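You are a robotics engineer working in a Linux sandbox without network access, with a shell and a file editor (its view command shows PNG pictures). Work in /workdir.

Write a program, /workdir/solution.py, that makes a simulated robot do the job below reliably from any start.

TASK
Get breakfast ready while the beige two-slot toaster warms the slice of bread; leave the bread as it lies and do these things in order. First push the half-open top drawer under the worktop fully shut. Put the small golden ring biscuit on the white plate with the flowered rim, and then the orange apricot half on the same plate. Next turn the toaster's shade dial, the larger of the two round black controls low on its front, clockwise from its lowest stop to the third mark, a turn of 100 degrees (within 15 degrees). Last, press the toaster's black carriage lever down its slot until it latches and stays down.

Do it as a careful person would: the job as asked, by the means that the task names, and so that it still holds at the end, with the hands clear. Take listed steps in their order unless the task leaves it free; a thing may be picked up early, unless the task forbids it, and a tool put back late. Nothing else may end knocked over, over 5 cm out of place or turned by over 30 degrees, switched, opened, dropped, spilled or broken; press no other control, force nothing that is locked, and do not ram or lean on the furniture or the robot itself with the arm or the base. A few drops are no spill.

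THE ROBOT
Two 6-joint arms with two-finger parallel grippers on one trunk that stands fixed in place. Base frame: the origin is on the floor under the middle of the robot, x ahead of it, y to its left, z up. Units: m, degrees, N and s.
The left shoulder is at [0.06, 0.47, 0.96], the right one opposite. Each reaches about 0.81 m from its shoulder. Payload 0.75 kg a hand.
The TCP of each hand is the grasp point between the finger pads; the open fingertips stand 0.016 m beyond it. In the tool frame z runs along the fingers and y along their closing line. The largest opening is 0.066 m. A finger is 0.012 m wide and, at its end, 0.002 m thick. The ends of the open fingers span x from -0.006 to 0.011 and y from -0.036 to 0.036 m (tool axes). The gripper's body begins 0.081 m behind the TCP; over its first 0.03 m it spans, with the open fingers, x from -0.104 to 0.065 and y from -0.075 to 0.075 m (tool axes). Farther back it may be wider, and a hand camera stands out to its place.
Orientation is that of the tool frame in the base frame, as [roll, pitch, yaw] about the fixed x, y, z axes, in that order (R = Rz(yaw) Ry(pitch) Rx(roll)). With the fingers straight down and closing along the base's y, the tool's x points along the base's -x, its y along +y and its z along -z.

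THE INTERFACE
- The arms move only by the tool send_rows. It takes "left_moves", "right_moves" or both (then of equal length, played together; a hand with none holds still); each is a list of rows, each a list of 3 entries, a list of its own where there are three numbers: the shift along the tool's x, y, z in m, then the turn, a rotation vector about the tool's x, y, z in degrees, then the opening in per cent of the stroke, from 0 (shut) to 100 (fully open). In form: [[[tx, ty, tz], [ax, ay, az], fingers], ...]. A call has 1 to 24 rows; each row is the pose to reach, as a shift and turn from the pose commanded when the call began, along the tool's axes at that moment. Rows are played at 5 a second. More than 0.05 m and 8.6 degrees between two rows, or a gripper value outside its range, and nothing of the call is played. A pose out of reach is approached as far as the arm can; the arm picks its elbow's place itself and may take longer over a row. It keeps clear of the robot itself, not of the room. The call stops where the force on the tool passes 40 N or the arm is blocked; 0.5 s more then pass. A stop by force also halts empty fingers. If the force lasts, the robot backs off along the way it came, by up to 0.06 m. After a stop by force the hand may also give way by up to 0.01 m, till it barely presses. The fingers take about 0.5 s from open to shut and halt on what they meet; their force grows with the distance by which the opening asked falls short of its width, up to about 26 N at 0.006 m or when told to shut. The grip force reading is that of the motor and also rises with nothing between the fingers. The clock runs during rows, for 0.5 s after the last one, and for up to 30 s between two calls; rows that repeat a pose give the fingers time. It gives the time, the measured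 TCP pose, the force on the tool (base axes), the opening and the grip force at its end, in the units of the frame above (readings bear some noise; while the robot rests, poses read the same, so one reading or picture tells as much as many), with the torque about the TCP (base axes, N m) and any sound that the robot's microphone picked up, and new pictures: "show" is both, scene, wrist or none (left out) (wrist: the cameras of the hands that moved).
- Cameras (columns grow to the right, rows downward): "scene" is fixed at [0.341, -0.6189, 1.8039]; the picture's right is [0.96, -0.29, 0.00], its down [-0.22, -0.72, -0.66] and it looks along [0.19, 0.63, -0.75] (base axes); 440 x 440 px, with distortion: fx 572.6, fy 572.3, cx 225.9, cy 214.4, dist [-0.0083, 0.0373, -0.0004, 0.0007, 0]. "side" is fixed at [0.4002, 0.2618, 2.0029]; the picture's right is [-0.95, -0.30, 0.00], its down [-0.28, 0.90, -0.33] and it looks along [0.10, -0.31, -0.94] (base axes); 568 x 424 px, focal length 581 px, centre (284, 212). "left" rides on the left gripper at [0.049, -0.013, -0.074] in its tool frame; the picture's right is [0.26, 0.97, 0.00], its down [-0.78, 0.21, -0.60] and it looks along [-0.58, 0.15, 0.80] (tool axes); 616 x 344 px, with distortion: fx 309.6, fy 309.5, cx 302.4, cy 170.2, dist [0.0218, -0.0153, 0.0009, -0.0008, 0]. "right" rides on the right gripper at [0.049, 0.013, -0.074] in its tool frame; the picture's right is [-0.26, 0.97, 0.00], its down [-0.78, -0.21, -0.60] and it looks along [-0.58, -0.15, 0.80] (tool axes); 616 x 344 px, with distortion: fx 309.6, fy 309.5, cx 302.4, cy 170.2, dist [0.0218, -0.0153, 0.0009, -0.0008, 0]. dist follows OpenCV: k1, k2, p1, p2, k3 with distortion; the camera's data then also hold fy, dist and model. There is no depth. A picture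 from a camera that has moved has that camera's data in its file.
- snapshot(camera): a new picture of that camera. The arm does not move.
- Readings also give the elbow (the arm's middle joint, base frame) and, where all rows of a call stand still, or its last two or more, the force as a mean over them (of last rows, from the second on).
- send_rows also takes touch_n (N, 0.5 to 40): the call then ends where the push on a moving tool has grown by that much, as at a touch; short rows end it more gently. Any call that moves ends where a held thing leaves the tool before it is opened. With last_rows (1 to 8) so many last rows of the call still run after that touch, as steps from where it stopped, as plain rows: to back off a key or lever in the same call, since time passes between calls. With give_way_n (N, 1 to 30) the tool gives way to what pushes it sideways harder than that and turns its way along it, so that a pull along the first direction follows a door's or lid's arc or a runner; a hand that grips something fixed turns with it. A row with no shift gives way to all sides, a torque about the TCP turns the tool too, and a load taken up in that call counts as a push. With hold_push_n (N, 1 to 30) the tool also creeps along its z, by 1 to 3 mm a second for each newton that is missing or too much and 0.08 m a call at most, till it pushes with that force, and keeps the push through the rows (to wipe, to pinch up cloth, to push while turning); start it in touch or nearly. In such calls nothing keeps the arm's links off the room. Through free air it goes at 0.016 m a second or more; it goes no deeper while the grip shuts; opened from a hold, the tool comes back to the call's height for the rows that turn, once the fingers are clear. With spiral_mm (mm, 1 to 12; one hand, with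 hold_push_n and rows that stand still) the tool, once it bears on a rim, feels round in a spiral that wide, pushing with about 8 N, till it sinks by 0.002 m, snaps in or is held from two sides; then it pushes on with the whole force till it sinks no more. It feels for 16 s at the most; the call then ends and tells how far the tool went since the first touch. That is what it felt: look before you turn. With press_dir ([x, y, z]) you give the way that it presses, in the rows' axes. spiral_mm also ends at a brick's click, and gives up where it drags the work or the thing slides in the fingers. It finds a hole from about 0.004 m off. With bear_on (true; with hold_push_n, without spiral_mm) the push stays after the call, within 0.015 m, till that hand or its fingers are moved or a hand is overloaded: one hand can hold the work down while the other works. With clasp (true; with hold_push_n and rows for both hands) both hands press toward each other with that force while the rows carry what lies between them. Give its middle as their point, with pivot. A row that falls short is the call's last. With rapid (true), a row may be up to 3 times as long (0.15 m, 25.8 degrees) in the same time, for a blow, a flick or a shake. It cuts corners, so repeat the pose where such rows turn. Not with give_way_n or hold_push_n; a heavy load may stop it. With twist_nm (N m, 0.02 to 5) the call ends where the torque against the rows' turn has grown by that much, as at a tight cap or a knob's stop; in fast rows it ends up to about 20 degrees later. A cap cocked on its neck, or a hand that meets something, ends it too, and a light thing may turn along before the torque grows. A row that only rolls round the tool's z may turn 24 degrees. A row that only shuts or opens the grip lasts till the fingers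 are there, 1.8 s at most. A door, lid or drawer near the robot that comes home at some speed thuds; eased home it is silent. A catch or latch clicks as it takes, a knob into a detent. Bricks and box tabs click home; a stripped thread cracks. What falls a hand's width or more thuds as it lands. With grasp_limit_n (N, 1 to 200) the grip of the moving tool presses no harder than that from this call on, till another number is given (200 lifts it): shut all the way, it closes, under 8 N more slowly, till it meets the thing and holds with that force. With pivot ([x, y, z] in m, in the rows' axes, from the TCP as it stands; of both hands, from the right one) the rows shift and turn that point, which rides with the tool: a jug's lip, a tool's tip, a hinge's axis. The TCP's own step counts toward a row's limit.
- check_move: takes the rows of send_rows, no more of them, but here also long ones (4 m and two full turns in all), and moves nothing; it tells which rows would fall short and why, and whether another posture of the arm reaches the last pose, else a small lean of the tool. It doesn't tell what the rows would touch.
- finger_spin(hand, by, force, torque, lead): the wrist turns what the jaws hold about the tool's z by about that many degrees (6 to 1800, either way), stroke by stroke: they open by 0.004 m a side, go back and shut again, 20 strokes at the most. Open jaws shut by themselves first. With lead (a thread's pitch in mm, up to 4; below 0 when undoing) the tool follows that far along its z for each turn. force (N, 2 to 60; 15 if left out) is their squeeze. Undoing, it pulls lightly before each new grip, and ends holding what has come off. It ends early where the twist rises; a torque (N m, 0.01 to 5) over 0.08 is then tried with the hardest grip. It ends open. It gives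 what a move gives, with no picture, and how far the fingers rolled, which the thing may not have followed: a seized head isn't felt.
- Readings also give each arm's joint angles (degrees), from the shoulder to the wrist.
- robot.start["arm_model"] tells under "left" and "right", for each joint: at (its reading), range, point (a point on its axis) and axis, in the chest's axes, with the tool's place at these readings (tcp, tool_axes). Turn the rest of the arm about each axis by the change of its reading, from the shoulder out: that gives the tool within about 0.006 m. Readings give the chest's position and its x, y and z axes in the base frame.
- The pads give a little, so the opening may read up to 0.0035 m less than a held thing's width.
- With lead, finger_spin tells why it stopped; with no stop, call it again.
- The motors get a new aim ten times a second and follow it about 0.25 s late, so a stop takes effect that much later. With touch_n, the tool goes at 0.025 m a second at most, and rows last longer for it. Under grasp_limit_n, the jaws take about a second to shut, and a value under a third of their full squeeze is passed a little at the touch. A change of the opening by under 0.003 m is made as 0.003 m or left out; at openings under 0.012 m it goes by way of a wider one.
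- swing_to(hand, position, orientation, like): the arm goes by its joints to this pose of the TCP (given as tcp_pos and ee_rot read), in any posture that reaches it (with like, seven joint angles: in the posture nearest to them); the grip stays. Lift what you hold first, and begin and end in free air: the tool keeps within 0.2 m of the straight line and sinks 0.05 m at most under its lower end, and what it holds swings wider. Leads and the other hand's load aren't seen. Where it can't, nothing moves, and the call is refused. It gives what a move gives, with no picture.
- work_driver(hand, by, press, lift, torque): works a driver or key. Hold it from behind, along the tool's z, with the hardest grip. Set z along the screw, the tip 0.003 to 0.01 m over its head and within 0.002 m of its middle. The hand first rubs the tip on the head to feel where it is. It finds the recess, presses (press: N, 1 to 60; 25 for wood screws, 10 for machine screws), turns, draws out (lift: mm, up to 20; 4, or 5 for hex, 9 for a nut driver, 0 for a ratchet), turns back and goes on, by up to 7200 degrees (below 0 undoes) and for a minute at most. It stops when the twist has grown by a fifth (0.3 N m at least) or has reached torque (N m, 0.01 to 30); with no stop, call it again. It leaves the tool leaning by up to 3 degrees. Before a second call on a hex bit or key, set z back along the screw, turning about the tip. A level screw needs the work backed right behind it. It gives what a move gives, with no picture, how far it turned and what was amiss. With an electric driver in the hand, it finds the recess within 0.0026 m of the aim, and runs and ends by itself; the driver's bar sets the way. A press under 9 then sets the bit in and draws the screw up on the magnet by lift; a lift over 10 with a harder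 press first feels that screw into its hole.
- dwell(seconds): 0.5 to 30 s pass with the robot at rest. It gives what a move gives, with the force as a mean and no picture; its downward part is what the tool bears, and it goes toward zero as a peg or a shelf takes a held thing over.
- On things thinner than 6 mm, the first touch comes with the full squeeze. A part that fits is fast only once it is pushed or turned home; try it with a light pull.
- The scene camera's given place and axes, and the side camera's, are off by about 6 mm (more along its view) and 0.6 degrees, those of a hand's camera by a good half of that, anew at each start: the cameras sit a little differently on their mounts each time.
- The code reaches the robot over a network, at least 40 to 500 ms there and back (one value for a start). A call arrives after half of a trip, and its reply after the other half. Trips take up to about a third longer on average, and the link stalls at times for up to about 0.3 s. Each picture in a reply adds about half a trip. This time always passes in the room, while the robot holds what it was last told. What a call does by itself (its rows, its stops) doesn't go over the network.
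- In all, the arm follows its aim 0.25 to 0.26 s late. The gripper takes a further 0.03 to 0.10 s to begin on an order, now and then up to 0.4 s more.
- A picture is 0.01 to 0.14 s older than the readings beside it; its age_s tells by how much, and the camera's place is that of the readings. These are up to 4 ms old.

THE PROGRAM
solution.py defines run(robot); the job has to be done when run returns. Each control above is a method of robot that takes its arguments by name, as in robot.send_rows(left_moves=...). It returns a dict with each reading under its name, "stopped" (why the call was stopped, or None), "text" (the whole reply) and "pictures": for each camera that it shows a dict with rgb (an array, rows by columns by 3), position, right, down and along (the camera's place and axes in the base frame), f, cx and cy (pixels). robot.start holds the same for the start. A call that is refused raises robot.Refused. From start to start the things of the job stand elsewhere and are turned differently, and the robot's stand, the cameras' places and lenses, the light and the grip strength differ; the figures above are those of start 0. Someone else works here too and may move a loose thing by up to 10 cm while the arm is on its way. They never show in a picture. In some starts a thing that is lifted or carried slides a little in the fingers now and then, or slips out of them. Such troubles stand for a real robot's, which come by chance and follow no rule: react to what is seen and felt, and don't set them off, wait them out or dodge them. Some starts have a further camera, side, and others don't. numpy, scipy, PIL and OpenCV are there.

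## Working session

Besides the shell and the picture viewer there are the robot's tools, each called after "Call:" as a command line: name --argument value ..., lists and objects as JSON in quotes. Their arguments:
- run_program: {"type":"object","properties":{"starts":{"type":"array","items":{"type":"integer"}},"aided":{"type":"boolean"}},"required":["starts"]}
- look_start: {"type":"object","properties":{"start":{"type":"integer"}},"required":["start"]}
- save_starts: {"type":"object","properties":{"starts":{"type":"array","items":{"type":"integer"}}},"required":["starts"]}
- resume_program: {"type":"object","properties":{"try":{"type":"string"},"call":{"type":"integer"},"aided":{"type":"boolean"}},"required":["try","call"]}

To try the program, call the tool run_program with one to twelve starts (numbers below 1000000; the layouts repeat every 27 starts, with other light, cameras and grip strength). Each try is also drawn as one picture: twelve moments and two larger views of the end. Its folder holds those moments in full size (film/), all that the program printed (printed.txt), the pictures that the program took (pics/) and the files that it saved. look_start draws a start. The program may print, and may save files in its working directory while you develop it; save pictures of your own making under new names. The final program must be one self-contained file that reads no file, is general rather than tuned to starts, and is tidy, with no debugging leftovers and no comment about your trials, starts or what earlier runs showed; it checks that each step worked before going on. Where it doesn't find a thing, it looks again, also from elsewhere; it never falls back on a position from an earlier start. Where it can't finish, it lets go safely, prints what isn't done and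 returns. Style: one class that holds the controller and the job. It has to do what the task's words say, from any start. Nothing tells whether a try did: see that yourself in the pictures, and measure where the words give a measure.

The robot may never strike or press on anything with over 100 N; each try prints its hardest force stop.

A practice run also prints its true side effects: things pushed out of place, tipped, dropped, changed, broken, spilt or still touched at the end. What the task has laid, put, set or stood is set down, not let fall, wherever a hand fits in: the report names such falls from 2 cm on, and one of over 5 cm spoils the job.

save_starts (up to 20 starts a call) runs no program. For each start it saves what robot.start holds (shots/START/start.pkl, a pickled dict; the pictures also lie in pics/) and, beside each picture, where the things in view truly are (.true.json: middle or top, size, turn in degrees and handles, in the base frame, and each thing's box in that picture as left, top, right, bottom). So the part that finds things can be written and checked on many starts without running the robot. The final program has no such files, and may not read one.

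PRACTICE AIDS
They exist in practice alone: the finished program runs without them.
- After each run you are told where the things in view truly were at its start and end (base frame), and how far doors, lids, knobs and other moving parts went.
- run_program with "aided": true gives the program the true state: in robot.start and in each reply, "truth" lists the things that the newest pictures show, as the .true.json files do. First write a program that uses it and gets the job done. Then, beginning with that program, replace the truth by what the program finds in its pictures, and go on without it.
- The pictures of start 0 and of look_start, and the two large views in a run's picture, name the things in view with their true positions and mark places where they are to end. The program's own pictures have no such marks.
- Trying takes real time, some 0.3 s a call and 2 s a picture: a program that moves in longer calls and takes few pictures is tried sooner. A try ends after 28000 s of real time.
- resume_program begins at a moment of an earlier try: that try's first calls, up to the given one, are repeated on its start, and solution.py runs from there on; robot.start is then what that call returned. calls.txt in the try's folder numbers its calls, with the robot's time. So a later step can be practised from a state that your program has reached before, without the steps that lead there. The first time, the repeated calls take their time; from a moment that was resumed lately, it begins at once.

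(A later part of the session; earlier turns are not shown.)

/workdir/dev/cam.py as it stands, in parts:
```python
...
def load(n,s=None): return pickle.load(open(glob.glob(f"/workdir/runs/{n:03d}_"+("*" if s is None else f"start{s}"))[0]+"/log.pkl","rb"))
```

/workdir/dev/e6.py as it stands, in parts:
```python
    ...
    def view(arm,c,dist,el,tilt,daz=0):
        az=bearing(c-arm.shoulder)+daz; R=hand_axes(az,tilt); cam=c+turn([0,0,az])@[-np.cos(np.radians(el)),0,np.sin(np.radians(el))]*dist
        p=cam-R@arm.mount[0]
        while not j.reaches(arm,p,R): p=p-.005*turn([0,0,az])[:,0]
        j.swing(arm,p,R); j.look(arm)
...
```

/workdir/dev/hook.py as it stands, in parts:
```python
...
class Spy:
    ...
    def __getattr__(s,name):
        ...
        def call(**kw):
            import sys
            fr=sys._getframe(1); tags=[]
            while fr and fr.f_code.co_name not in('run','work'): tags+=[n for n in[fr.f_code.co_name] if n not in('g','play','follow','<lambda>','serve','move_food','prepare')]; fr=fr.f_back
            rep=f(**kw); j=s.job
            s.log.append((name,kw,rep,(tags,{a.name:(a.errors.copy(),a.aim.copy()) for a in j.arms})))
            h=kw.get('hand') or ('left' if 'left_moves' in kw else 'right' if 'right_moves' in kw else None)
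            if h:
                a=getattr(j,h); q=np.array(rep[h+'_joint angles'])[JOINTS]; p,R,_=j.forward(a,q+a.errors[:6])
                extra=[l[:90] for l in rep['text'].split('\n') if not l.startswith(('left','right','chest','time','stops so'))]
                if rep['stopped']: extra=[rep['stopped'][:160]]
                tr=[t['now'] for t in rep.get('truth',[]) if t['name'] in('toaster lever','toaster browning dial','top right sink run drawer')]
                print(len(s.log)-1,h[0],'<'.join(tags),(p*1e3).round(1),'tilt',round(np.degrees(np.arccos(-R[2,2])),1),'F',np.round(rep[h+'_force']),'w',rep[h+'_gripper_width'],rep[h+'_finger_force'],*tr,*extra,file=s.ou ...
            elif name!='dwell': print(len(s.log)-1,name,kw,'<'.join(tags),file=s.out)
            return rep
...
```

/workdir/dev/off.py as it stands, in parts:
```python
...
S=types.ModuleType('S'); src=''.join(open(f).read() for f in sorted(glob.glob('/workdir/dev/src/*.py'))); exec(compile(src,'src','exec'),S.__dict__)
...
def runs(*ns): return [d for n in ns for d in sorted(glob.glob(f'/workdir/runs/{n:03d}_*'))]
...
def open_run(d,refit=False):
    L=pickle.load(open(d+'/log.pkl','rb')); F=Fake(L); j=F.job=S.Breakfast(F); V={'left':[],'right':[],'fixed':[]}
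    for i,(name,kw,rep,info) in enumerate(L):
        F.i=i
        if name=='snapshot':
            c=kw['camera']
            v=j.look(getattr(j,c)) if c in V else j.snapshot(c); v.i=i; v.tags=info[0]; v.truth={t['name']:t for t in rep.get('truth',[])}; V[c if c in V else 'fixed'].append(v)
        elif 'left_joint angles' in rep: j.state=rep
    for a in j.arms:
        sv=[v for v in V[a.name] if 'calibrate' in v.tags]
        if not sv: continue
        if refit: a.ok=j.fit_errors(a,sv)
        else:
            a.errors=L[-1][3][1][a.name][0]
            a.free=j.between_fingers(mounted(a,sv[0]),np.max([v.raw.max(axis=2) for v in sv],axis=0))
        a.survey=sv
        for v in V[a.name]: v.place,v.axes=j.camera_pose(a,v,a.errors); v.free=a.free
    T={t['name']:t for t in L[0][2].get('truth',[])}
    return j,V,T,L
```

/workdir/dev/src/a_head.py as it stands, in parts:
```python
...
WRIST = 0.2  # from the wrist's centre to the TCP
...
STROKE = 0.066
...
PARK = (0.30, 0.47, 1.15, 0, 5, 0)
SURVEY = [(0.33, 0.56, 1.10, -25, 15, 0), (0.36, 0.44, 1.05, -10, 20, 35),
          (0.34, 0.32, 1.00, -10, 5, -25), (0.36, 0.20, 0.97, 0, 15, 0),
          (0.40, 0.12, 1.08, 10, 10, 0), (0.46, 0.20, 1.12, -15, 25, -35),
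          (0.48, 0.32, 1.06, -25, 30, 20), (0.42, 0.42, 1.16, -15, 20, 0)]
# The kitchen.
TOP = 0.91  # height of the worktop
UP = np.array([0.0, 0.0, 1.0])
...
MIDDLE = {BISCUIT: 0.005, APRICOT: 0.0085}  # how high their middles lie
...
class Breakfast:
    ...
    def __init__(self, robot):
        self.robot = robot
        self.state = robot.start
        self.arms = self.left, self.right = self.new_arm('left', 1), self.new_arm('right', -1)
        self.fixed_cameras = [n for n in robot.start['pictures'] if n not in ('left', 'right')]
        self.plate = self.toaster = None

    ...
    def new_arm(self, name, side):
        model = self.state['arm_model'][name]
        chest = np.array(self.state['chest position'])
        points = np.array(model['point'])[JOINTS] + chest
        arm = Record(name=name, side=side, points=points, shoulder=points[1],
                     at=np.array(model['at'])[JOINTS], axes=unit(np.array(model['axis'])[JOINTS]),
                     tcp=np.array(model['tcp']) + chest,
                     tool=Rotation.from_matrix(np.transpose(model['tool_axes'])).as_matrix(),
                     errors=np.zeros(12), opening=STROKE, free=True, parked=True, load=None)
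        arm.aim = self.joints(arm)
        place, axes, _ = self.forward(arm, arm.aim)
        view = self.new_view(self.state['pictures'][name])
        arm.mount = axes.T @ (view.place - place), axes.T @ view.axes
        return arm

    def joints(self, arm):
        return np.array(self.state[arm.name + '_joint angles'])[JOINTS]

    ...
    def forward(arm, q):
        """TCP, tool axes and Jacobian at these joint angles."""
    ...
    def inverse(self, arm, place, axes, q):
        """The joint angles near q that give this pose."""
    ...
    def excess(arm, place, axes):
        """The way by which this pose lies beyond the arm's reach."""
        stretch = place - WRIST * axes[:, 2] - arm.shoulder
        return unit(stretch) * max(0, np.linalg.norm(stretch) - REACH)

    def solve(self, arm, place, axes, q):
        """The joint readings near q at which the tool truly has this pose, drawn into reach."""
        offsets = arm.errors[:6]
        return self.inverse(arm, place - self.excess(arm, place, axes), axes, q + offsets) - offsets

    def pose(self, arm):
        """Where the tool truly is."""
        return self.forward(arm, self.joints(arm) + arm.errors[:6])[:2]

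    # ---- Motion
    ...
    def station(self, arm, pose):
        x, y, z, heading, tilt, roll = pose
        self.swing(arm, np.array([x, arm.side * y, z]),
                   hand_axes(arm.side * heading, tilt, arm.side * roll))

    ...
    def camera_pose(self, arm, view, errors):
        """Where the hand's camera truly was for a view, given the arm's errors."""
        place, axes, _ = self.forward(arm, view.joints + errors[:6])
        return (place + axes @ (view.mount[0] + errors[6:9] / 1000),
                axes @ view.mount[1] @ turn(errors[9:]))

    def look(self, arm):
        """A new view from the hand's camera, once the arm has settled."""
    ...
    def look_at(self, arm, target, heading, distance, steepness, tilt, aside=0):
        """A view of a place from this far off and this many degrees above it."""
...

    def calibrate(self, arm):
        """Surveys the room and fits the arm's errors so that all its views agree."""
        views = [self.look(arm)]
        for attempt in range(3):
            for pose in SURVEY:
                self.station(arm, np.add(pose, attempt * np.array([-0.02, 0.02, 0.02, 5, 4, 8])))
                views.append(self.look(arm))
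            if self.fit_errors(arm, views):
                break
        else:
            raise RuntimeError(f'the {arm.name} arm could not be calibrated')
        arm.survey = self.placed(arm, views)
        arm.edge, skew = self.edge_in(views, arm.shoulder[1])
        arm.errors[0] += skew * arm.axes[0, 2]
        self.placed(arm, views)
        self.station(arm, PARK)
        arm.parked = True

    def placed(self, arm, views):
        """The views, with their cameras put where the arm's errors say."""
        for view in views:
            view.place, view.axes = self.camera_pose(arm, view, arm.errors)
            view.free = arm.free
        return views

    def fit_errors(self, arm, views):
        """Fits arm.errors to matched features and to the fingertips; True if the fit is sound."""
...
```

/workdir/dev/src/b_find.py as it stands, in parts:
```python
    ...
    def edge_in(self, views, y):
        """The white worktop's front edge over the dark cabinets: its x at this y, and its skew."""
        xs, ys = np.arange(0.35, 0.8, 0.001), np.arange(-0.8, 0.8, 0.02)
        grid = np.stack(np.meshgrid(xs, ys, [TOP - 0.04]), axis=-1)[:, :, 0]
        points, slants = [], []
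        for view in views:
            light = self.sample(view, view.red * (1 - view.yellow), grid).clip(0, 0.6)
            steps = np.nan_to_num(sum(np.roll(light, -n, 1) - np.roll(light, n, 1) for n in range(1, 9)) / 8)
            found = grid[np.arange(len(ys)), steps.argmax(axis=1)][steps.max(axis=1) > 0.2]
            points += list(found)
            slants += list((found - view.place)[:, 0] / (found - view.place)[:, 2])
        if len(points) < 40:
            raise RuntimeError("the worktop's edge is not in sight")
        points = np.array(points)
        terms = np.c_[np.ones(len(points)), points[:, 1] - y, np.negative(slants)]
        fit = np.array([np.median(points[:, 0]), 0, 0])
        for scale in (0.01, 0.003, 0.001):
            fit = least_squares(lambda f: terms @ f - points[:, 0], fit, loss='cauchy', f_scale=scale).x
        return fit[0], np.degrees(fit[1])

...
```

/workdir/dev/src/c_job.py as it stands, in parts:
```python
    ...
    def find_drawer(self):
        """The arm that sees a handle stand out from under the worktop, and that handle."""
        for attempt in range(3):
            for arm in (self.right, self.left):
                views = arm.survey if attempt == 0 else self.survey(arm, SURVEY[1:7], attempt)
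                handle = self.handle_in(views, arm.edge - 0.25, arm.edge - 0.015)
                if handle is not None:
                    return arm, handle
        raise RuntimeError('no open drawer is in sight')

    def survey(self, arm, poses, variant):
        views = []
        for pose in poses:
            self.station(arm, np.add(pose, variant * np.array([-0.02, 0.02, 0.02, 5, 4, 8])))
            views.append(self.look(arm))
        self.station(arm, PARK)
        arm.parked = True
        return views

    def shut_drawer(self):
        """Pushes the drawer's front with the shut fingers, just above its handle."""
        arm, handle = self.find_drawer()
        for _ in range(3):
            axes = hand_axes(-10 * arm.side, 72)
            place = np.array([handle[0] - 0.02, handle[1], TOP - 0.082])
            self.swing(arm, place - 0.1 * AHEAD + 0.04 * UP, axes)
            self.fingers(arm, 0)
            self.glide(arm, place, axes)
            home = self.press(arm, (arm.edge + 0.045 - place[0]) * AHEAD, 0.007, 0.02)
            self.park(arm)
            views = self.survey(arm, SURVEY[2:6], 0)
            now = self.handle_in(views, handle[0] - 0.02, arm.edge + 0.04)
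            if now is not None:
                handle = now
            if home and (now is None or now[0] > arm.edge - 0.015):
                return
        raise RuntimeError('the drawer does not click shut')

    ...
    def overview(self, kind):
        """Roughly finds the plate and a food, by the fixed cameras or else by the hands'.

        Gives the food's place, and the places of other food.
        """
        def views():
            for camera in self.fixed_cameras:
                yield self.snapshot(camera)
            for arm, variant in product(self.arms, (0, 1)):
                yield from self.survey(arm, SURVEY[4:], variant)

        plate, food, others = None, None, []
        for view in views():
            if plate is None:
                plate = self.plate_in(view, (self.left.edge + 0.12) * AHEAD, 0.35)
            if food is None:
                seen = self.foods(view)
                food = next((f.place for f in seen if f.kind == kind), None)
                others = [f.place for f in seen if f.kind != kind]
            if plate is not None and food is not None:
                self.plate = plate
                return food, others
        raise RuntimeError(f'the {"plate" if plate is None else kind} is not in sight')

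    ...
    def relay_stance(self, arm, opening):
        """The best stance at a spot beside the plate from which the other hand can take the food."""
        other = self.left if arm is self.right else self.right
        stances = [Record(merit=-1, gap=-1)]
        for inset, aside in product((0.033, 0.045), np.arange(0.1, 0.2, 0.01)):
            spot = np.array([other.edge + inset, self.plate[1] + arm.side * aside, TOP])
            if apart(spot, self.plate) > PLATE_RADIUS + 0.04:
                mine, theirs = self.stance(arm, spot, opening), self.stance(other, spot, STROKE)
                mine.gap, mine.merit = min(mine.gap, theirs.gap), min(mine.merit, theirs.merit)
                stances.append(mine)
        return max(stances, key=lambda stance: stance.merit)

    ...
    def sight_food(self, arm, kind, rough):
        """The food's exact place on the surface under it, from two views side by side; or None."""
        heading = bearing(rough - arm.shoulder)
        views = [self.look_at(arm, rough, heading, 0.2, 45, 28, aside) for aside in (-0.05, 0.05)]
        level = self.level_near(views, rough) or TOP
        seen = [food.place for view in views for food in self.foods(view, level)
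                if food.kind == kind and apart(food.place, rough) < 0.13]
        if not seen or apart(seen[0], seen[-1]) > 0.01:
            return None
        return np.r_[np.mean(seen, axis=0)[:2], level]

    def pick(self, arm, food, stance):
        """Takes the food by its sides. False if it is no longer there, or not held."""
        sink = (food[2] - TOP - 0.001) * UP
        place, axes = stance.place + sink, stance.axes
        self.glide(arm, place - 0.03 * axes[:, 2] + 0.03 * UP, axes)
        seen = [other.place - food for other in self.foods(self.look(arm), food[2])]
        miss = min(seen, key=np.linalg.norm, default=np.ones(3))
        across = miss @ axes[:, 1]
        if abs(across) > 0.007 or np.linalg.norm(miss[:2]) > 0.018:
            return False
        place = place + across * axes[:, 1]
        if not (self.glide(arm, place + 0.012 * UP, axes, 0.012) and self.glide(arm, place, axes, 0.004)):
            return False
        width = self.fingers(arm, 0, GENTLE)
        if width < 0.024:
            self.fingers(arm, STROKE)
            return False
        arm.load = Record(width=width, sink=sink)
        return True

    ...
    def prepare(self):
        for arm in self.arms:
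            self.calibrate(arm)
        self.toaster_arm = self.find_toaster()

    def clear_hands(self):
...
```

```bash
cd /workdir/dev; python3 - <<'E'
p='src/a_head.py'; s=open(p).read()
s=s.replace("errors=np.zeros(12), opening=STROKE, free=True, parked=True, load=None)","errors=np.zeros(12), base=np.zeros(3), opening=STROKE, free=True,\n                     parked=True, load=None)")
s=s.replace('''        offsets = arm.errors[:6]
        return self.inverse(arm, place - self.excess(arm, place, axes), axes, q + offsets) - offsets
''','''        place = place - self.excess(arm, place, axes) - arm.base
        return self.inverse(arm, place, axes, q + arm.errors[:6]) - arm.errors[:6]
''')
s=s.replace("        stretch = place - WRIST * axes[:, 2] - arm.shoulder\n","        stretch = place - WRIST * axes[:, 2] - arm.shoulder - arm.base\n")
s=s.replace('''        return self.forward(arm, self.joints(arm) + arm.errors[:6])[:2]
''','''        place, axes, _ = self.forward(arm, self.joints(arm) + arm.errors[:6])
        return place + arm.base, axes
''')
s=s.replace("return (place + axes @ (view.mount[0]","return (place + arm.base + axes @ (view.mount[0]")
s=s.replace("TOP = 0.91  # height of the worktop","TOP, THICKNESS = 0.91, 0.04  # of the worktop")
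a=s.index('    def calibrate'); b=s.index('    def placed')
s=s[:a]+'''    def survey(self, arm, poses, variant=0):
        """Views from these free poses, shifted a little for each variant."""
        views = []
        for pose in poses:
            self.station(arm, np.add(pose, variant * np.array([-0.02, 0.02, 0.02, 5, 4, 8])))
            views.append(self.look(arm))
        self.station(arm, PARK)
        arm.parked = True
        return views

    def calibrate(self, arm):
        """Surveys the room and fits the arm's errors so that all its views agree."""
        arm.views = [self.look(arm)]
        for variant in range(3):
            arm.views += self.survey(arm, SURVEY, variant)
            if self.fit_errors(arm, arm.views):
                return
        raise RuntimeError(f'the {arm.name} arm could not be calibrated')

    def align(self):
        """Turns and shifts each arm's frame so that both have the worktop's edge in one place."""
        edges = [self.edge_in(self.placed(arm, arm.views), arm.shoulder[1]) for arm in self.arms]
        self.edge = np.mean([x for x, _, _ in edges])
        for arm, (x, skew, rise) in zip(self.arms, edges):
            arm.errors[0] += skew * arm.axes[0, 2]
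            arm.base = np.array([self.edge - x, 0, -rise])
            self.placed(arm, arm.views)

'''+s[b:]
s=s.replace("self.plate = self.toaster = None","self.edge = self.plate = self.toaster = self.toaster_arm = None")
open(p,'w').write(s)
p='src/b_find.py'; s=open(p).read()
s=s.replace('"""The white worktop\'s front edge over the dark cabinets: its x at this y, and its skew."""','"""The white worktop\'s lower front edge: its x at this y, its skew and how much too high it is."""')
s=s.replace("[TOP - 0.04]","[TOP - THICKNESS]").replace("return fit[0], np.degrees(fit[1])","return fit[0], np.degrees(fit[1]), fit[2]")
open(p,'w').write(s)
p='src/c_job.py'; s=open(p).read()
a=s.index('    def survey'); b=s.index('    def shut_drawer'); s=s[:a]+s[b:]
s=s.replace("arm.survey if","arm.views if").replace("self.left.edge","self.edge").replace("other.edge","self.edge").replace("arm.edge","self.edge").replace("SURVEY[2:6], 0)","SURVEY[2:6])")
s=s.replace("            self.calibrate(arm)\n","            self.calibrate(arm)\n        self.align()\n")
s=s.replace("self.look_at(arm, rough, heading, 0.2, 45, 28, aside) for aside in (-0.05, 0.05)]","self.look_at(arm, rough, heading, 0.2, 44, 28, arm.side * aside) for aside in (-0.07, 0.015)]")
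s=s.replace("place - 0.03 * axes[:, 2] + 0.03 * UP","place - 0.04 * axes[:, 2] + 0.02 * UP")
open(p,'w').write(s)
p='off.py'; s=open(p).read()
s=s.replace("a.errors=L[-1][3][1][a.name][0]","a.errors=L[-1][3][1][a.name][0]; a.base=(L[-1][3][1][a.name]+(np.zeros(3),))[2]").replace("a.survey=sv","a.survey=a.views=sv")
open(p,'w').write(s)
p='hook.py'; s=open(p).read()
s=s.replace("(a.errors.copy(),a.aim.copy())","(a.errors.copy(),a.aim.copy(),a.base.copy())").replace("p,R,_=j.forward(a,q+a.errors[:6])","p,R,_=j.forward(a,q+a.errors[:6]); p=p+a.base")
s=s.replace("                print(len(s.log)-1,h[0]","                tr+=[t['name'][:4]+str((np.array(t['centre'])*1e3).round().astype(int))+'/%d'%t['tilt'] for t in rep.get('truth',[]) if t['name'] in MIDDLE and np.linalg.norm(p-t['centre'])<.06]\n                print(len(s.log)-1,h[0]")
open(p,'w').write(s)
E
cat > mk.sh <<'E'
cd /workdir; cat dev/src/*.py dev/hook.py > solution.py; python3 -c "import solution"; rm -rf __pycache__
E
sh mk.sh
```

```text
(no output)
```

Call:
run_program --starts '[0]' --aided true

```text
start 0: the program ran to its end; ended at 380 s after 279 calls; force stops 0; side effects: apricot half broken; picture: runs/013_start0/film.png
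truly, at the start (base frame, m): top right sink run drawer middle [0.732, -0.206, 0.778], slid to 0.09 (shut 0.0, open 0.475); ring biscuit middle [0.696, 0.261, 0.915], turned -159.0 degrees; floral plate middle [0.66, 0.1, 0.92], turned 90.0 degrees; apricot half middle [0.609, -0.094, 0.918], turned 25.0 degrees; toaster browning dial middle [0.692, -0.15, 0.948], turned to 0.0 degrees (shut 0.0, open 250.0); toaster lever middle [0.801, -0.12, 1.036], slid to -0.0 (shut 0.0, open 0.076); tongs middle [0.635, 0.506, 0.925], turned 90.0 degrees
truly, at the end (base frame, m): top right sink run drawer middle [0.822, -0.206, 0.778], slid to 0.0 (shut 0.0, open 0.475); ring biscuit middle [0.642, 0.134, 0.92], turned 173.0 degrees; floral plate middle [0.658, 0.11, 0.92], turned 83.0 degrees; apricot half middle [0.654, 0.071, 0.922], turned 20.0 degrees; toaster browning dial middle [0.692, -0.15, 0.948], turned to 100.1 degrees (shut 0.0, open 250.0); toaster lever middle [0.801, -0.12, 0.961], slid to 0.0754 (shut 0.0, open 0.076); tongs middle [0.635, 0.506, 0.925], turned 90.0 degrees
truly, parts that move: top right sink run drawer slides from 0 (shut) to 475 (open) mm: 90 at the start, 0 to 90 on the way, 0 at the end; toaster browning dial turns from 0 (shut) to 250 (open) degrees: 0 at the start, 0 to 104.6 on the way, 100.1 at the end; toaster lever slides from 0 (shut) to 76 (open) mm: -0 at the start, -0 to 76 on the way, 75.4 at the end; right hot plate heat dial turns from 210 (shut) to 0 (open) degrees: 210 at the start, 210 to 210 on the way, 210 at the end; waffle iron switch slides from 0 (shut) to 14 (open) mm: -0 at the start, -0 to 0.3 on the way, 0.1 at the end; toaster cancel button slides from 0 (shut) to 2 (open) mm: -0 at the start, -0 to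 -0 on the way, -0 at the end; waffle iron lid turns from 0 (shut) to 102 (open) degrees: -0 at the start, -0 to -0 on the way, -0 at the end; blender speed dial turns from 0 (shut) to 120 (open) degrees: 0 at the start, 0 to 0 on the way, 0 at the end
Breakfast is ready.
```

```bash
cd /workdir; cat > dev/lg.sh <<'E'
# usage: lg.sh run_glob from to
awk -v a=$2 -v b=$3 '$1 ~ /^[0-9]+$/ {n=$1} n>=a && n<=b' /workdir/runs/$1/out.txt | grep -v "snapshot\|# foods\|<park" | sed 's/ 0\.0 0\.0 -0\.0//; s/glide<//; s/  */ /g' | awk '/# glide/ {sub(/.*err/,"err"); printf " %s", $0; next} {printf "\n%s", $0}' | cut -c1-${4:-190}; echo
E
grep edge_in runs/013_start0/out.txt; sh dev/lg.sh 013_start0 90 190
```

```text
   # edge_in [0.5655 -0.1572 0.006]
   # edge_in [0.5831 1.4876 0.0054]

90 r swing<station<survey<shut_drawer [ 304.8 -469.8 1145.7] tilt 4.1 F [11. 0. 9.] w 0.0655 0.1
 # handle_in [ 0.5803 -0.215 0.795 ]
 # overview [[0.7114 0.2743 0.915 ] [[ 0.619 -0.0877 0.9185]]]
 # stance {place=[0.6954 0.2791 0.9276] gap=0.0238 h-17 t35}
92 l swing<look_at<sight_plate [ 549.8 198.6 1077.1] tilt 23.5 F [-18. 11. -9.] w 0.0659 0.0
 # sight_plate [0.6593 0.098 0.931 ]
95 l look_at<sight_food [ 619.2 228.5 1010.8] tilt 28.1 F [-14. 7. -2.] w 0.0659 0.1 err [ 1.5 0.3 -0.9]
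98 l look_at<sight_food [ 644.2 308.9 1012.7] tilt 27.9 F [ 7. -3. -4.] w 0.0659 0.1 err [ 0.1 -0.2 1.1]
 # level_near 0.9135
 # sight_food [0.692 0.259 0.9135]
 # stance {place=[0.6904 0.2595 0.9276] gap=0.0189 h-18 t35}
 # plate_stance {place=[0.6333 0.1195 0.9326] gap=0.0154 h-31 t35}
101 l pick [668.3 267.2 978.2] tilt 34.4 F [ 4. -0. 6.] w 0.0659 0.0 err [-0.3 0.4 -4.7]
104 l pick [690.3 258.2 939.2] tilt 34.6 F [-23. 8. -1.] w 0.0659 0.0 ring[696 261 915]/0 err [-0. -1. -3.]
105 l pick [690. 258.9 930.6] tilt 34.7 F [14. -5. 12.] w 0.0659 0.2 ring[696 261 915]/0 err [-0.3 -0.4 0.5]
106 l fingers<pick [690.4 259. 930.5] tilt 35.3 F [-11. 4. 2.] w 0.0488 1.1 ring[696 261 915]/0
 # pick True
107 l shift<put [689.6 258.5 958.7] tilt 34.9 F [-1. 1. -8.] w 0.0386 5.7 ring[698 259 942]/0 err [-0.8 -0.5 -1.8]
108 l put [633.4 120. 955. ] tilt 34.6 F [-25. 16. -4.] w 0.0386 5.1 ring[641 119 939]/0 err [ 0. 0.6 -3.7]
109 l put [634.3 118.4 935.2] tilt 35.3 F [ 16. -10. 12.] w 0.0386 3.9 ring[642 117 920]/0 err [ 0.9 -1. 0. ]
110 l fingers<let_go<put [632.3 114.3 935.6] tilt 35.5 F [11. -8. 11.] w 0.0624 0.1 ring[645 122 920]/0
111 l shift<let_go<put [628.4 118.4 974.2] tilt 34.9 F [ 0. -0. -9.] w 0.0624 0.1 ring[645 122 920]/0 err [ 1. 1.1 -4.5] err [-0.4 -0.1 -0.4]
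 # overview [[0.6591 0.1383 0.915 ] [[ 0.619 -0.0877 0.9185]]]
 # overview [[ 0.619 -0.0877 0.9185] [[0.6591 0.1383 0.915 ]]]
 # stance {place=[ 0.6062 -0.0749 0.9247] gap=0.0154 h-45 t61}
117 l swing<look_at<sight_plate [ 550.1 200.2 1076.3] tilt 23.4 F [-19. 10. -8.] w 0.0655 0.0
 # sight_plate [0.6623 0.099 0.931 ]
120 l swing<look_at<sight_food [478.9 -38.9 978.6] tilt 26.5 F [-18. 22. -6.] w 0.0655 0.1
123 l look_at<sight_food [537.1 8.9 997.7] tilt 29.0 F [ 4. -4. -1.] w 0.0655 0.1 err [-45. 42.7 -17.4]
 # level_near 0.909
 # sight_food [ 0.6101 -0.1017 0.909 ]
 # stance {gap=-1} err [-0.1 -0.1 -2. ]
 # stance {place=[ 0.6052 -0.0972 0.9276] gap=0.0234 h34 t35}
128 r swing<look_at<sight_plate [ 511.3 -59.9 1038.3] tilt 23.4 F [-21. -18. -10.] w 0.0655 0.0
 # sight_plate [0.6653 0.106 0.931 ]
131 r look_at<sight_food [ 536.5 -72.1 1011.6] tilt 27.6 F [25. 22. 8.] w 0.0655 0.1 err [ 1. -1.3 -3.3]
134 r look_at<sight_food [ 583.7 -140. 1011.1] tilt 27.6 F [-21. -12. -6.] w 0.0655 0.1 err [-0.1 0.7 -3.8]
 # level_near 0.9095
 # sight_food [ 0.6042 -0.0941 0.9095]
 # stance {place=[ 0.6028 -0.0951 0.9276] gap=0.0257 h35 t35}
 # plate_stance {gap=-1}
 # relay_stance {place=[ 0.6059 -0.085 0.9276] gap=0.0154 h35 t35}
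137 r pick [ 583.2 -108.3 975.7] tilt 34.7 F [25. 16. 4.] w 0.0655 0.0 err [-0.8 -0.2 -3.2]
140 r pick [602. -94.5 933.8] tilt 34.6 F [-22. -14. -2.] w 0.0655 0.0 apri[609 -94 918]/0 err [-0.5 0.2 -4.3]
141 r pick [602.8 -94.2 929.2] tilt 35.2 F [11. 8. 14.] w 0.0655 0.1 apri[609 -94 918]/0 err [0.3 0.5 3.1]
142 r fingers<pick [602.8 -94.5 929.6] tilt 35.5 F [-7. -5. 5.] w 0.0433 3.0 apri[609 -94 918]/0
 # pick True
143 r shift<put [602.4 -93.9 944.9] tilt 35.5 F [-1. -1. -6.] w 0.0273 0.0 apri[609 -89 920]/13 err [-0.4 0.7 0.3]
144 r put [606.9 -85.4 946.4] tilt 35.1 F [-14. -10. 0.] w 0.009 0.6 apri[611 -88 918]/0 err [ 1. -0.4 1.5]
145 r put [608.9 -82.4 942.1] tilt 37.0 F [16. 9. 18.] w 0.0 20.1 apri[611 -86 917]/6 err [ 3. 2.6 15.9]
146 r fingers<let_go<put [603.1 -77.4 930.4] tilt 36.0 F [-4. -2. 6.] w 0.0566 0.1 apri[609 -84 917]/0
147 r shift<let_go<put [599.9 -83.5 970.1] tilt 35.7 F [-3. -2. -9.] w 0.0569 0.2 apri[609 -84 917]/0 err [ 1.5 -2.6 -3.4] err [ 0.2 -0.6 -0.1]
 # overview [[ 0.619 -0.0779 0.9185] [[0.6591 0.1383 0.915 ]]]
 # stance {place=[ 0.6059 -0.0657 0.925 ] gap=0.0186 h-34 t59}
152 l swing<look_at<sight_plate [ 550.4 200.4 1077. ] tilt 23.4 F [-19. 11. -8.] w 0.0655 0.1
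 # sight_plate [0.6623 0.099 0.931 ]
155 l swing<look_at<sight_food [483.3 -35. 981.3] tilt 26.6 F [-19. 24. -7.] w 0.0655 0.2
158 l look_at<sight_food [540.3 14.2 996. ] tilt 28.7 F [-5. 3. -9.] w 0.0655 0.1 err [-41.2 38.4 -19.2]
 # level_near 0.9105
 # sight_food [ 0.6057 -0.0862 0.9105]
 # stance {place=[ 0.6031 -0.0836 0.9243] gap=0.0128 h-46 t63}
 # plate_stance {place=[0.6552 0.0689 0.9323] gap=0.0142 h-44 t41}
161 l pick [576.6 -56.6 955.7] tilt 62.2 F [ 3. -4. 6.] w 0.0655 0.0 apri[609 -84 917]/0 err [-1.5 1.5 -6.2]
164 l pick [602.2 -83.8 931. ] tilt 62.3 F [-25. 25. 0.] w 0.0655 0.0 apri[609 -84 917]/0 err [-0.9 -0.3 -4.8]
165 l pick [603.9 -84.2 927.5] tilt 63.7 F [ 17. -18. 9.] w 0.0651 0.1 apri[609 -84 917]/0 err [ 0.8 -0.6 3.7]
166 l fingers<pick [611.2 -77. 927.8] tilt 63.8 F [-4. 5. 4.] w 0.0363 2.6 apri[615 -77 917]/0
 # pick True
167 l shift<put [608.2 -79.7 952.7] tilt 63.6 F [ 6. -4. -6.] w 0.0351 3.6 apri[612 -80 940]/0 err [-3. -2.7 -5.1]
168 l put [655.1 69. 947.5] tilt 40.8 F [-15. 9. -2.] w 0.0343 5.2 apri[655 73 934]/23 err [-0.1 0.1 -5.2]
169 l put [655.5 68.7 936.3] tilt 41.6 F [ 22. -14. 3.] w 0.0343 4.2 apri[656 72 924]/20 err [ 0.2 -0.2 4.5]
170 l fingers<let_go<put [655.4 69. 936.5] tilt 41.8 F [ 29. -18. 5.] w 0.0499 0.1 apri[654 71 922]/0
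171 l shift<let_go<put [651.1 73.5 974.5] tilt 41.5 F [ 15. -10. -4.] w 0.0503 0.1 apri[654 71 922]/0 err [ 0.5 -0.1 -4.5] err [-0.3 0.2 -3.5]
 # overview [[0.6665 0.0819 0.9185] [[0.6571 0.1501 0.915 ]]]
176 r swing<look_at<front_view<sight_toaster<set_dial [ 571.3 -200.9 1025.6] tilt 40.4 F [-15. -9. -4.] w 0.0659 0.0
179 r look_at<front_view<sight_toaster<set_dial [ 559.3 -166. 1035.1] tilt 41.9 F [-15. -12. -6.] w 0.0659 0.1 err [-0.3 -0.6 -1.9]
182 r look_at<front_view<sight_toaster<set_dial [ 553.5 -129.1 1034.1] tilt 41.9 F [-18. -18. -7.] w 0.0659 0.0 err [-0.8 1. -2.9]
 # toaster_in {dial=[ 0.6912 -0.1478 0.9494] inward=[ 0.9999 0.0127 -0. ]}
185 r swing<set_dial [ 597.6 -148.1 951.4] tilt 56.2 F [3. 4. 5.] w 0.0659 0.1
186 r read_dial<set_dial [ 638. -148. 951.7] tilt 56.7 F [-18. -12. 2.] w 0.0659 0.2 err [-0.2 0.4 -3.6]
 # read_dial -2.3022
189 r fingers<set_dial [ 638.9 -147.5 951.5] tilt 56.9 F [-12. -9. 2.] w 0.0429 0.0
190 r set_dial [ 658.3 -146.9 951.1] tilt 58.8 F [-22. -19. -1.] w 0.0429 0.0 err [ 0.1 -0.4 -4.1]
```

```bash
cd /workdir/dev; sh lg.sh 013_start0 190 290 150 | sed 's/<set_dial//; s/<press_lever//; s/look_at<front_view<//' | grep -v fingers; cat > t28.py <<'E'
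from off import *
def lags(d):
    L=pickle.load(open(d+'/log.pkl','rb')); out=[]; last={}
    for i,(name,kw,rep,info) in enumerate(L):
        if name in('snapshot','start'): continue
        for h in('left','right'):
            q=np.array(rep[h+'_joint angles'])[S.JOINTS]
            if h+'_moves' in kw and 'glide' in info[0] and i+1<len(L):
                aim=info[1][h][1]; out.append((i,h,info[0],q-last[h],q-aim,q))
            last[h]=q
    return out
if __name__=='__main__':
  for i,h,t,dq,lag,q in lags(runs(13)[0]):
    if h=='left' or 125<i<150: print(i,h[0],t[-1][:6] if t[-1]!='move_food' else '',t[1][:7],' '.join('%s%5.2f'%('+' if a>.3 else '-' if a<-.3 else ' ',b) for a,b in zip(dq,lag)),q[[1,2]].round(),dq[1].round(1))
E
python3 t28.py
```

```text
190 r set_dial [ 658.3 -146.9 951.1] tilt 58.8 F [-22. -19. -1.] w 0.0429 0.0 err [ 0.1 -0.4 -4.1]
191 r set_dial [ 677. -145.9 949.4] tilt 58.7 F [-27. -20. -2.] w 0.0429 0.1 err [-1.1 0.3 -5.9]
193 r set_dial [ 677.6 -148.4 949.3] tilt 57.8 F [27. 18. -4.] w 0.0218 15.5 0.0 34.6 -0.0
195 r shift [ 652.5 -148.5 944.6] tilt 57.5 F [21. 14. -3.] w 0.0441 0.1 0.0 34.6 -0.0 err [-0. 1.2 -3.9]
197 r read_dial [ 638.5 -149.3 954. ] tilt 56.8 F [ 2. -1. -9.] w 0.0659 0.1 0.0 34.6 -0.0 err [ 0.3 -0.6 -1.6]
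 # read_dial 31.2667
201 r set_dial [ 657.5 -145.9 950. ] tilt 58.8 F [-22. -19. -1.] w 0.0445 0.1 0.0 34.6 -0.0 err [-0.7 0.4 -4.8]
202 r set_dial [ 677.6 -146.4 949.6] tilt 58.8 F [-26. -20. -1.] w 0.0445 0.0 0.0 34.6 -0.0 err [-0.6 -0.4 -5.2]
204 r set_dial [ 677.9 -148.8 948.6] tilt 57.8 F [27. 18. -4.] w 0.0222 15.1 0.0 69.7 -0.0 heard: click
206 r shift [ 652.8 -149.3 945.3] tilt 57.7 F [22. 14. -4.] w 0.0441 0.0 0.0 69.8 -0.0 err [-0.1 -0. -4.2]
208 r read_dial [ 638.7 -148.4 952.2] tilt 56.7 F [-18. -14. 1.] w 0.0659 0.0 0.0 69.8 -0.0 err [ 0.4 0.2 -2.9]
 # read_dial 65.2007
212 r set_dial [ 657.9 -146.9 950.1] tilt 58.7 F [-22. -19. -1.] w 0.0437 0.1 0.0 69.8 -0.0 err [-0.3 -0.5 -5.2]
213 r set_dial [ 676.9 -146. 950.1] tilt 58.6 F [-28. -20. -2.] w 0.0437 0.1 0.0 69.8 -0.0 err [-1.3 0.1 -5.3]
215 r set_dial [ 677.7 -148.7 949.7] tilt 57.8 F [26. 18. -4.] w 0.0218 15.7 0.0 104.6 -0.0 heard: click
217 r shift [ 651.7 -148.8 946. ] tilt 57.5 F [20. 14. -5.] w 0.0441 0.0 0.0 100.6 -0.0 err [-0.6 0.4 -3.6]
219 r read_dial [ 638.2 -148.8 955.2] tilt 57.1 F [-2. -4. -7.] w 0.0659 0.0 0.0 100.6 -0.0 err [ 0. -0.1 -0.5]
 # read_dial 96.2769
222 r sight_toaster [ 574. -198.4 1039.4] tilt 42.1 F [-3. 1. -9.] w 0.0659 0.0 0.0 100.6 -0.0 err [ 0. -0.2 2.8]
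225 r sight_toaster [ 559.9 -165.4 1034.7] tilt 41.7 F [-16. -12. -7.] w 0.0659 0.1 0.0 100.6 -0.0 err [ 0.1 0.1 -2. ]
228 r sight_toaster [ 553.8 -129.7 1034.3] tilt 41.7 F [-17. -18. -8.] w 0.0659 0.0 0.0 100.6 -0.0 err [-0.7 0.5 -2.4]
 # toaster_in {dial=[ 0.6908 -0.1478 0.9496] inward=[ 1. 0.0041 -0. ]}
231 r sight_paddle [ 547.9 -140.6 1026.4] tilt 41.8 F [17. 17. 4.] w 0.0659 0.1 0.0 100.6 -0.0 err [-0.1 0.4 -0.9]
 # paddle_in [ 0.6787 -0.1179 1.0686]
234 r swing [ 596.2 -116.7 1073.8] tilt 59.2 F [18. 14. 4.] w 0.0659 0.2 0.0 100.6 -0.0
236 r press_lever [ 673.8 -120. 1100.5] tilt 61.5 F [-28. -17. -11.] w 0.0 20.4 0.0 100.6 -0.0 err [ 0.1 0.6 -4.5]
237 r press [ 674.5 -118.8 1090.7] tilt 61.1 F [13. 9. 9.] w 0.0 19.8 0.0 100.6 -0.0
238 r press [ 675.2 -119.4 1086.4] tilt 62.0 F [24. 16. 13.] w 0.0 20.3 0.0 100.5 0.0046
239 r press [ 675. -122.4 1082.9] tilt 62.1 F [17. 12. 10.] w 0.0 20.7 0.0 100.5 0.0084
240 r press [ 674.7 -122.3 1080.1] tilt 61.9 F [17. 11. 11.] w 0.0 20.5 0.0 100.5 0.0104
241 r press [ 672.7 -119.9 1075.3] tilt 61.6 F [22. 14. 14.] w 0.0 19.7 0.0 100.4 0.0158
242 r press [ 672.3 -118.2 1072.3] tilt 61.6 F [21. 14. 16.] w 0.0 20.4 0.0 100.4 0.0187
243 r press [ 673. -118.6 1067.3] tilt 61.5 F [20. 14. 15.] w 0.0 20.6 0.0 100.4 0.0232
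244 r press [ 673.7 -119.6 1061.9] tilt 61.9 F [20. 14. 17.] w 0.0 20.9 0.0 100.4 0.0285
245 r press [ 673.5 -119.3 1059. ] tilt 62.1 F [19. 13. 18.] w 0.0 20.8 0.0 100.3 0.0321
246 r press [ 673.2 -120. 1057. ] tilt 61.7 F [16. 10. 16.] w 0.0 20.8 0.0 100.3 0.0328
247 r press [ 673.3 -121.2 1053.7] tilt 61.6 F [16. 12. 18.] w 0.0 21.1 0.0 100.3 0.0371
248 r press [ 674.7 -122.6 1052.8] tilt 62.1 F [11. 8. 17.] w 0.0 20.4 0.0 100.3 0.038
249 r press [ 674.2 -120.8 1048.6] tilt 61.7 F [-3. -2. 12.] w 0.0 20.6 0.0 100.2 0.042
250 r press [ 673.9 -120.4 1042.9] tilt 61.6 F [12. 8. 21.] w 0.0 20.6 0.0 100.2 0.0475
251 r press [ 673.6 -120.3 1040.9] tilt 61.6 F [ 9. 7. 19.] w 0.0 20.4 0.0 100.2 0.0495
252 r press [ 673.7 -119.6 1035.7] tilt 61.8 F [12. 7. 22.] w 0.0 20.5 0.0 100.2 0.0544
253 r press [ 673.4 -120. 1015.3] tilt 60.5 F [ 6. 4. 16.] w 0.0 20.8 0.0 100.2 0.0756
254 r press [ 674.7 -118.2 1015.7] tilt 61.8 F [14. 11. 20.] w 0.0 20.5 0.0 100.2 0.0757
255 r press [ 672.7 -118.5 1014.5] tilt 62.3 F [16. 12. 21.] w 0.0 20.7 0.0 100.2 0.0759
256 r press [ 673.2 -119.8 1014.3] tilt 62.3 F [10. 8. 22.] w 0.0 20.7 0.0 100.1 0.076
257 r press [ 672.7 -121.1 1014.9] tilt 61.6 F [-19. -12. 18.] w 0.0 20.4 0.0 100.1 0.076
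258 r press [ 673.3 -121.1 1014.6] tilt 61.9 F [-11. -7. 24.] w 0.0 20.4 0.0 100.1 0.076
259 r press [ 673.8 -120.1 1014.9] tilt 62.1 F [-19. -11. 23.] w 0.0 20.2 0.0 100.1 0.076
260 r press [ 674.1 -118.7 1014.7] tilt 62.3 F [-6. -1. 29.] w 0.0 20.6 0.0 100.1 0.076
261 r press [ 674.1 -118.8 1014.3] tilt 62.4 F [ 6. 6. 33.] w 0.0 20.2 0.0 100.1 0.076
262 r press [ 674.2 -118.9 1014.4] tilt 62.4 F [-1. 0. 33.] w 0.0 20.1 0.0 100.1 0.076
 # press False
263 r shift [ 674.5 -119.5 1022.8] tilt 62.1 F [ 2. 0. -7.] w 0.0 20.4 0.0 100.1 0.0754 err [ 0.3 -0.6 -3.6]
264 r shift [ 594. -117.9 1042.2] tilt 62.1 F [18. 13. -0.] w 0.0 20.4 0.0 100.1 0.0754 err [-0.5 1.9 -0.6]
266 r sight_toaster [ 572.7 -197.1 1038.2] tilt 42.1 F [ 0. 1. -9.] w 0.0655 0.0 0.0 100.1 0.0754 err [-0.5 0.1 1.5]
269 r sight_toaster [ 559.9 -165.4 1034.1] tilt 41.7 F [-16. -13. -6.] w 0.0655 0.1 0.0 100.1 0.0754 err [ 0.6 -1.1 -2.
272 r sight_toaster [ 554.5 -128.7 1033.9] tilt 41.8 F [-17. -17. -8.] w 0.0655 0.1 0.0 100.1 0.0754 err [ 0.2 0.4 -2.8
 # toaster_in {dial=[ 0.6913 -0.1476 0.9494] inward=[ 0.9999 0.0128 -0. ]}
275 r sight_paddle [ 548.4 -141.7 1026.1] tilt 41.9 F [17. 17. 4.] w 0.0655 0.1 0.0 100.1 0.0754 err [-0. 0.4 -1. ]
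 # paddle_in [ 0.6789 -0.1178 0.9944] err [-0.4 -0.6 2.1]

95 l sight_ look_at - 0.08 + 0.30 + 0.81 - 0.15 - 0.20 +-0.19 [32. 57.] 7.0
98 l sight_ look_at - 0.13 - 2.77 + 0.43 +-0.09   0.24 - 0.11 [31. 58.] -0.8
101 l pick pick +-0.16 + 0.47 +-0.11 - 0.13 - 0.56 +-0.40 [35. 60.] 4.3
104 l pick pick  -0.09 + 0.54 - 0.58   0.18 - 0.71  -0.34 [42. 55.] 7.0
105 l pick pick  -0.01   0.67 +-0.59   0.04 - 0.98  -0.15 [42. 56.] 0.1
107 l put shift  -0.01 - 2.76 - 0.86   0.20 + 0.08  -0.19 [42. 53.] -0.7
108 l put put +-0.11 + 0.38 - 1.01 --0.16 +-0.22 + 0.30 [44. 48.] 2.8
109 l put put  -0.07 + 0.24 +-0.29 +-0.24 - 0.07 --0.10 [45. 52.] 0.3
111 l put shift   0.13 - 3.22 - 0.45   0.06 + 0.22  -0.30 [43. 47.] -1.7
112 l park shift   0.21 - 2.56 +-0.01  -0.11 - 0.30 + 0.16 [22. 74.] -20.4
123 l sight_ look_at - 0.20 - 2.37 - 0.40 +-0.14   0.14 --0.01 [51. 26.] -0.9
126 l park shift - 0.18 - 2.81 +-0.19  -0.27 - 0.52 - 0.33 [26. 63.] -25.4
131 r sight_ look_at --0.00 - 2.96 +-0.30 - 0.20 - 0.63 +-0.31 [40. 42.] -4.2
134 r sight_ look_at - 0.14 - 0.52 + 0.80 + 0.06 --0.09 - 0.13 [40. 43.] -0.5
137 r pick pick +-0.15 - 2.66 + 0.26 - 0.32 - 0.22 +-0.42 [38. 56.] -2.0
140 r pick pick  -0.13 + 0.42 - 1.04   0.26 - 0.37  -0.50 [45. 50.] 7.5
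141 r pick pick  -0.01   0.30 +-0.42 --0.19 - 0.58 + 0.42 [45. 52.] -0.1
143 r put shift  -0.01 - 2.60 - 0.88 + 0.00 +-0.19 --0.07 [44. 50.] -0.4
144 r put put +-0.24 + 0.18 - 0.55  -0.16 +-0.05 - 0.08 [48. 44.] 3.1
145 r put put  -0.23 --0.73 +-0.86  -0.04 --0.08  -0.33 [47. 46.] -0.6
147 r put shift   0.08 - 2.78 - 1.15   0.20 +-0.33  -0.20 [45. 44.] -2.1
148 r park shift   0.12 - 2.57 +-0.07  -0.31 - 0.35 - 0.17 [24. 73.] -21.2
158 l sight_ look_at - 0.23 - 1.99   1.80 +-0.25 --0.58 - 0.32 [50. 27.] -1.3
161 l pick pick +-0.08 - 0.07 + 0.66 --0.66 - 0.38 + 0.74 [48. 55.] -2.3
164 l pick pick   0.16 + 0.55 - 0.58 + 0.35 + 0.34 --0.58 [62. 32.] 14.3
165 l pick pick   0.17   0.41 +-0.15 --0.04 --0.19 +-0.43 [62. 34.] -0.1
167 l put shift  -0.15 - 2.71 - 1.59  -0.24 +-0.80   0.28 [61. 30.] -0.7
168 l put put - 0.10 - 0.03 - 2.03 + 0.09 +-1.02 --0.13 [57. 28.] -4.2
169 l put put   0.05 - 2.07 + 0.27 + 0.11 --0.03 - 0.07 [56. 33.] -1.4
171 l put shift   0.19 - 3.00 - 0.90 - 0.01 +-0.33 +-0.04 [54. 29.] -1.2
172 l park shift - 0.13 - 2.75 + 0.13 +-0.10 - 0.30 --0.03 [30. 66.] -24.7
```

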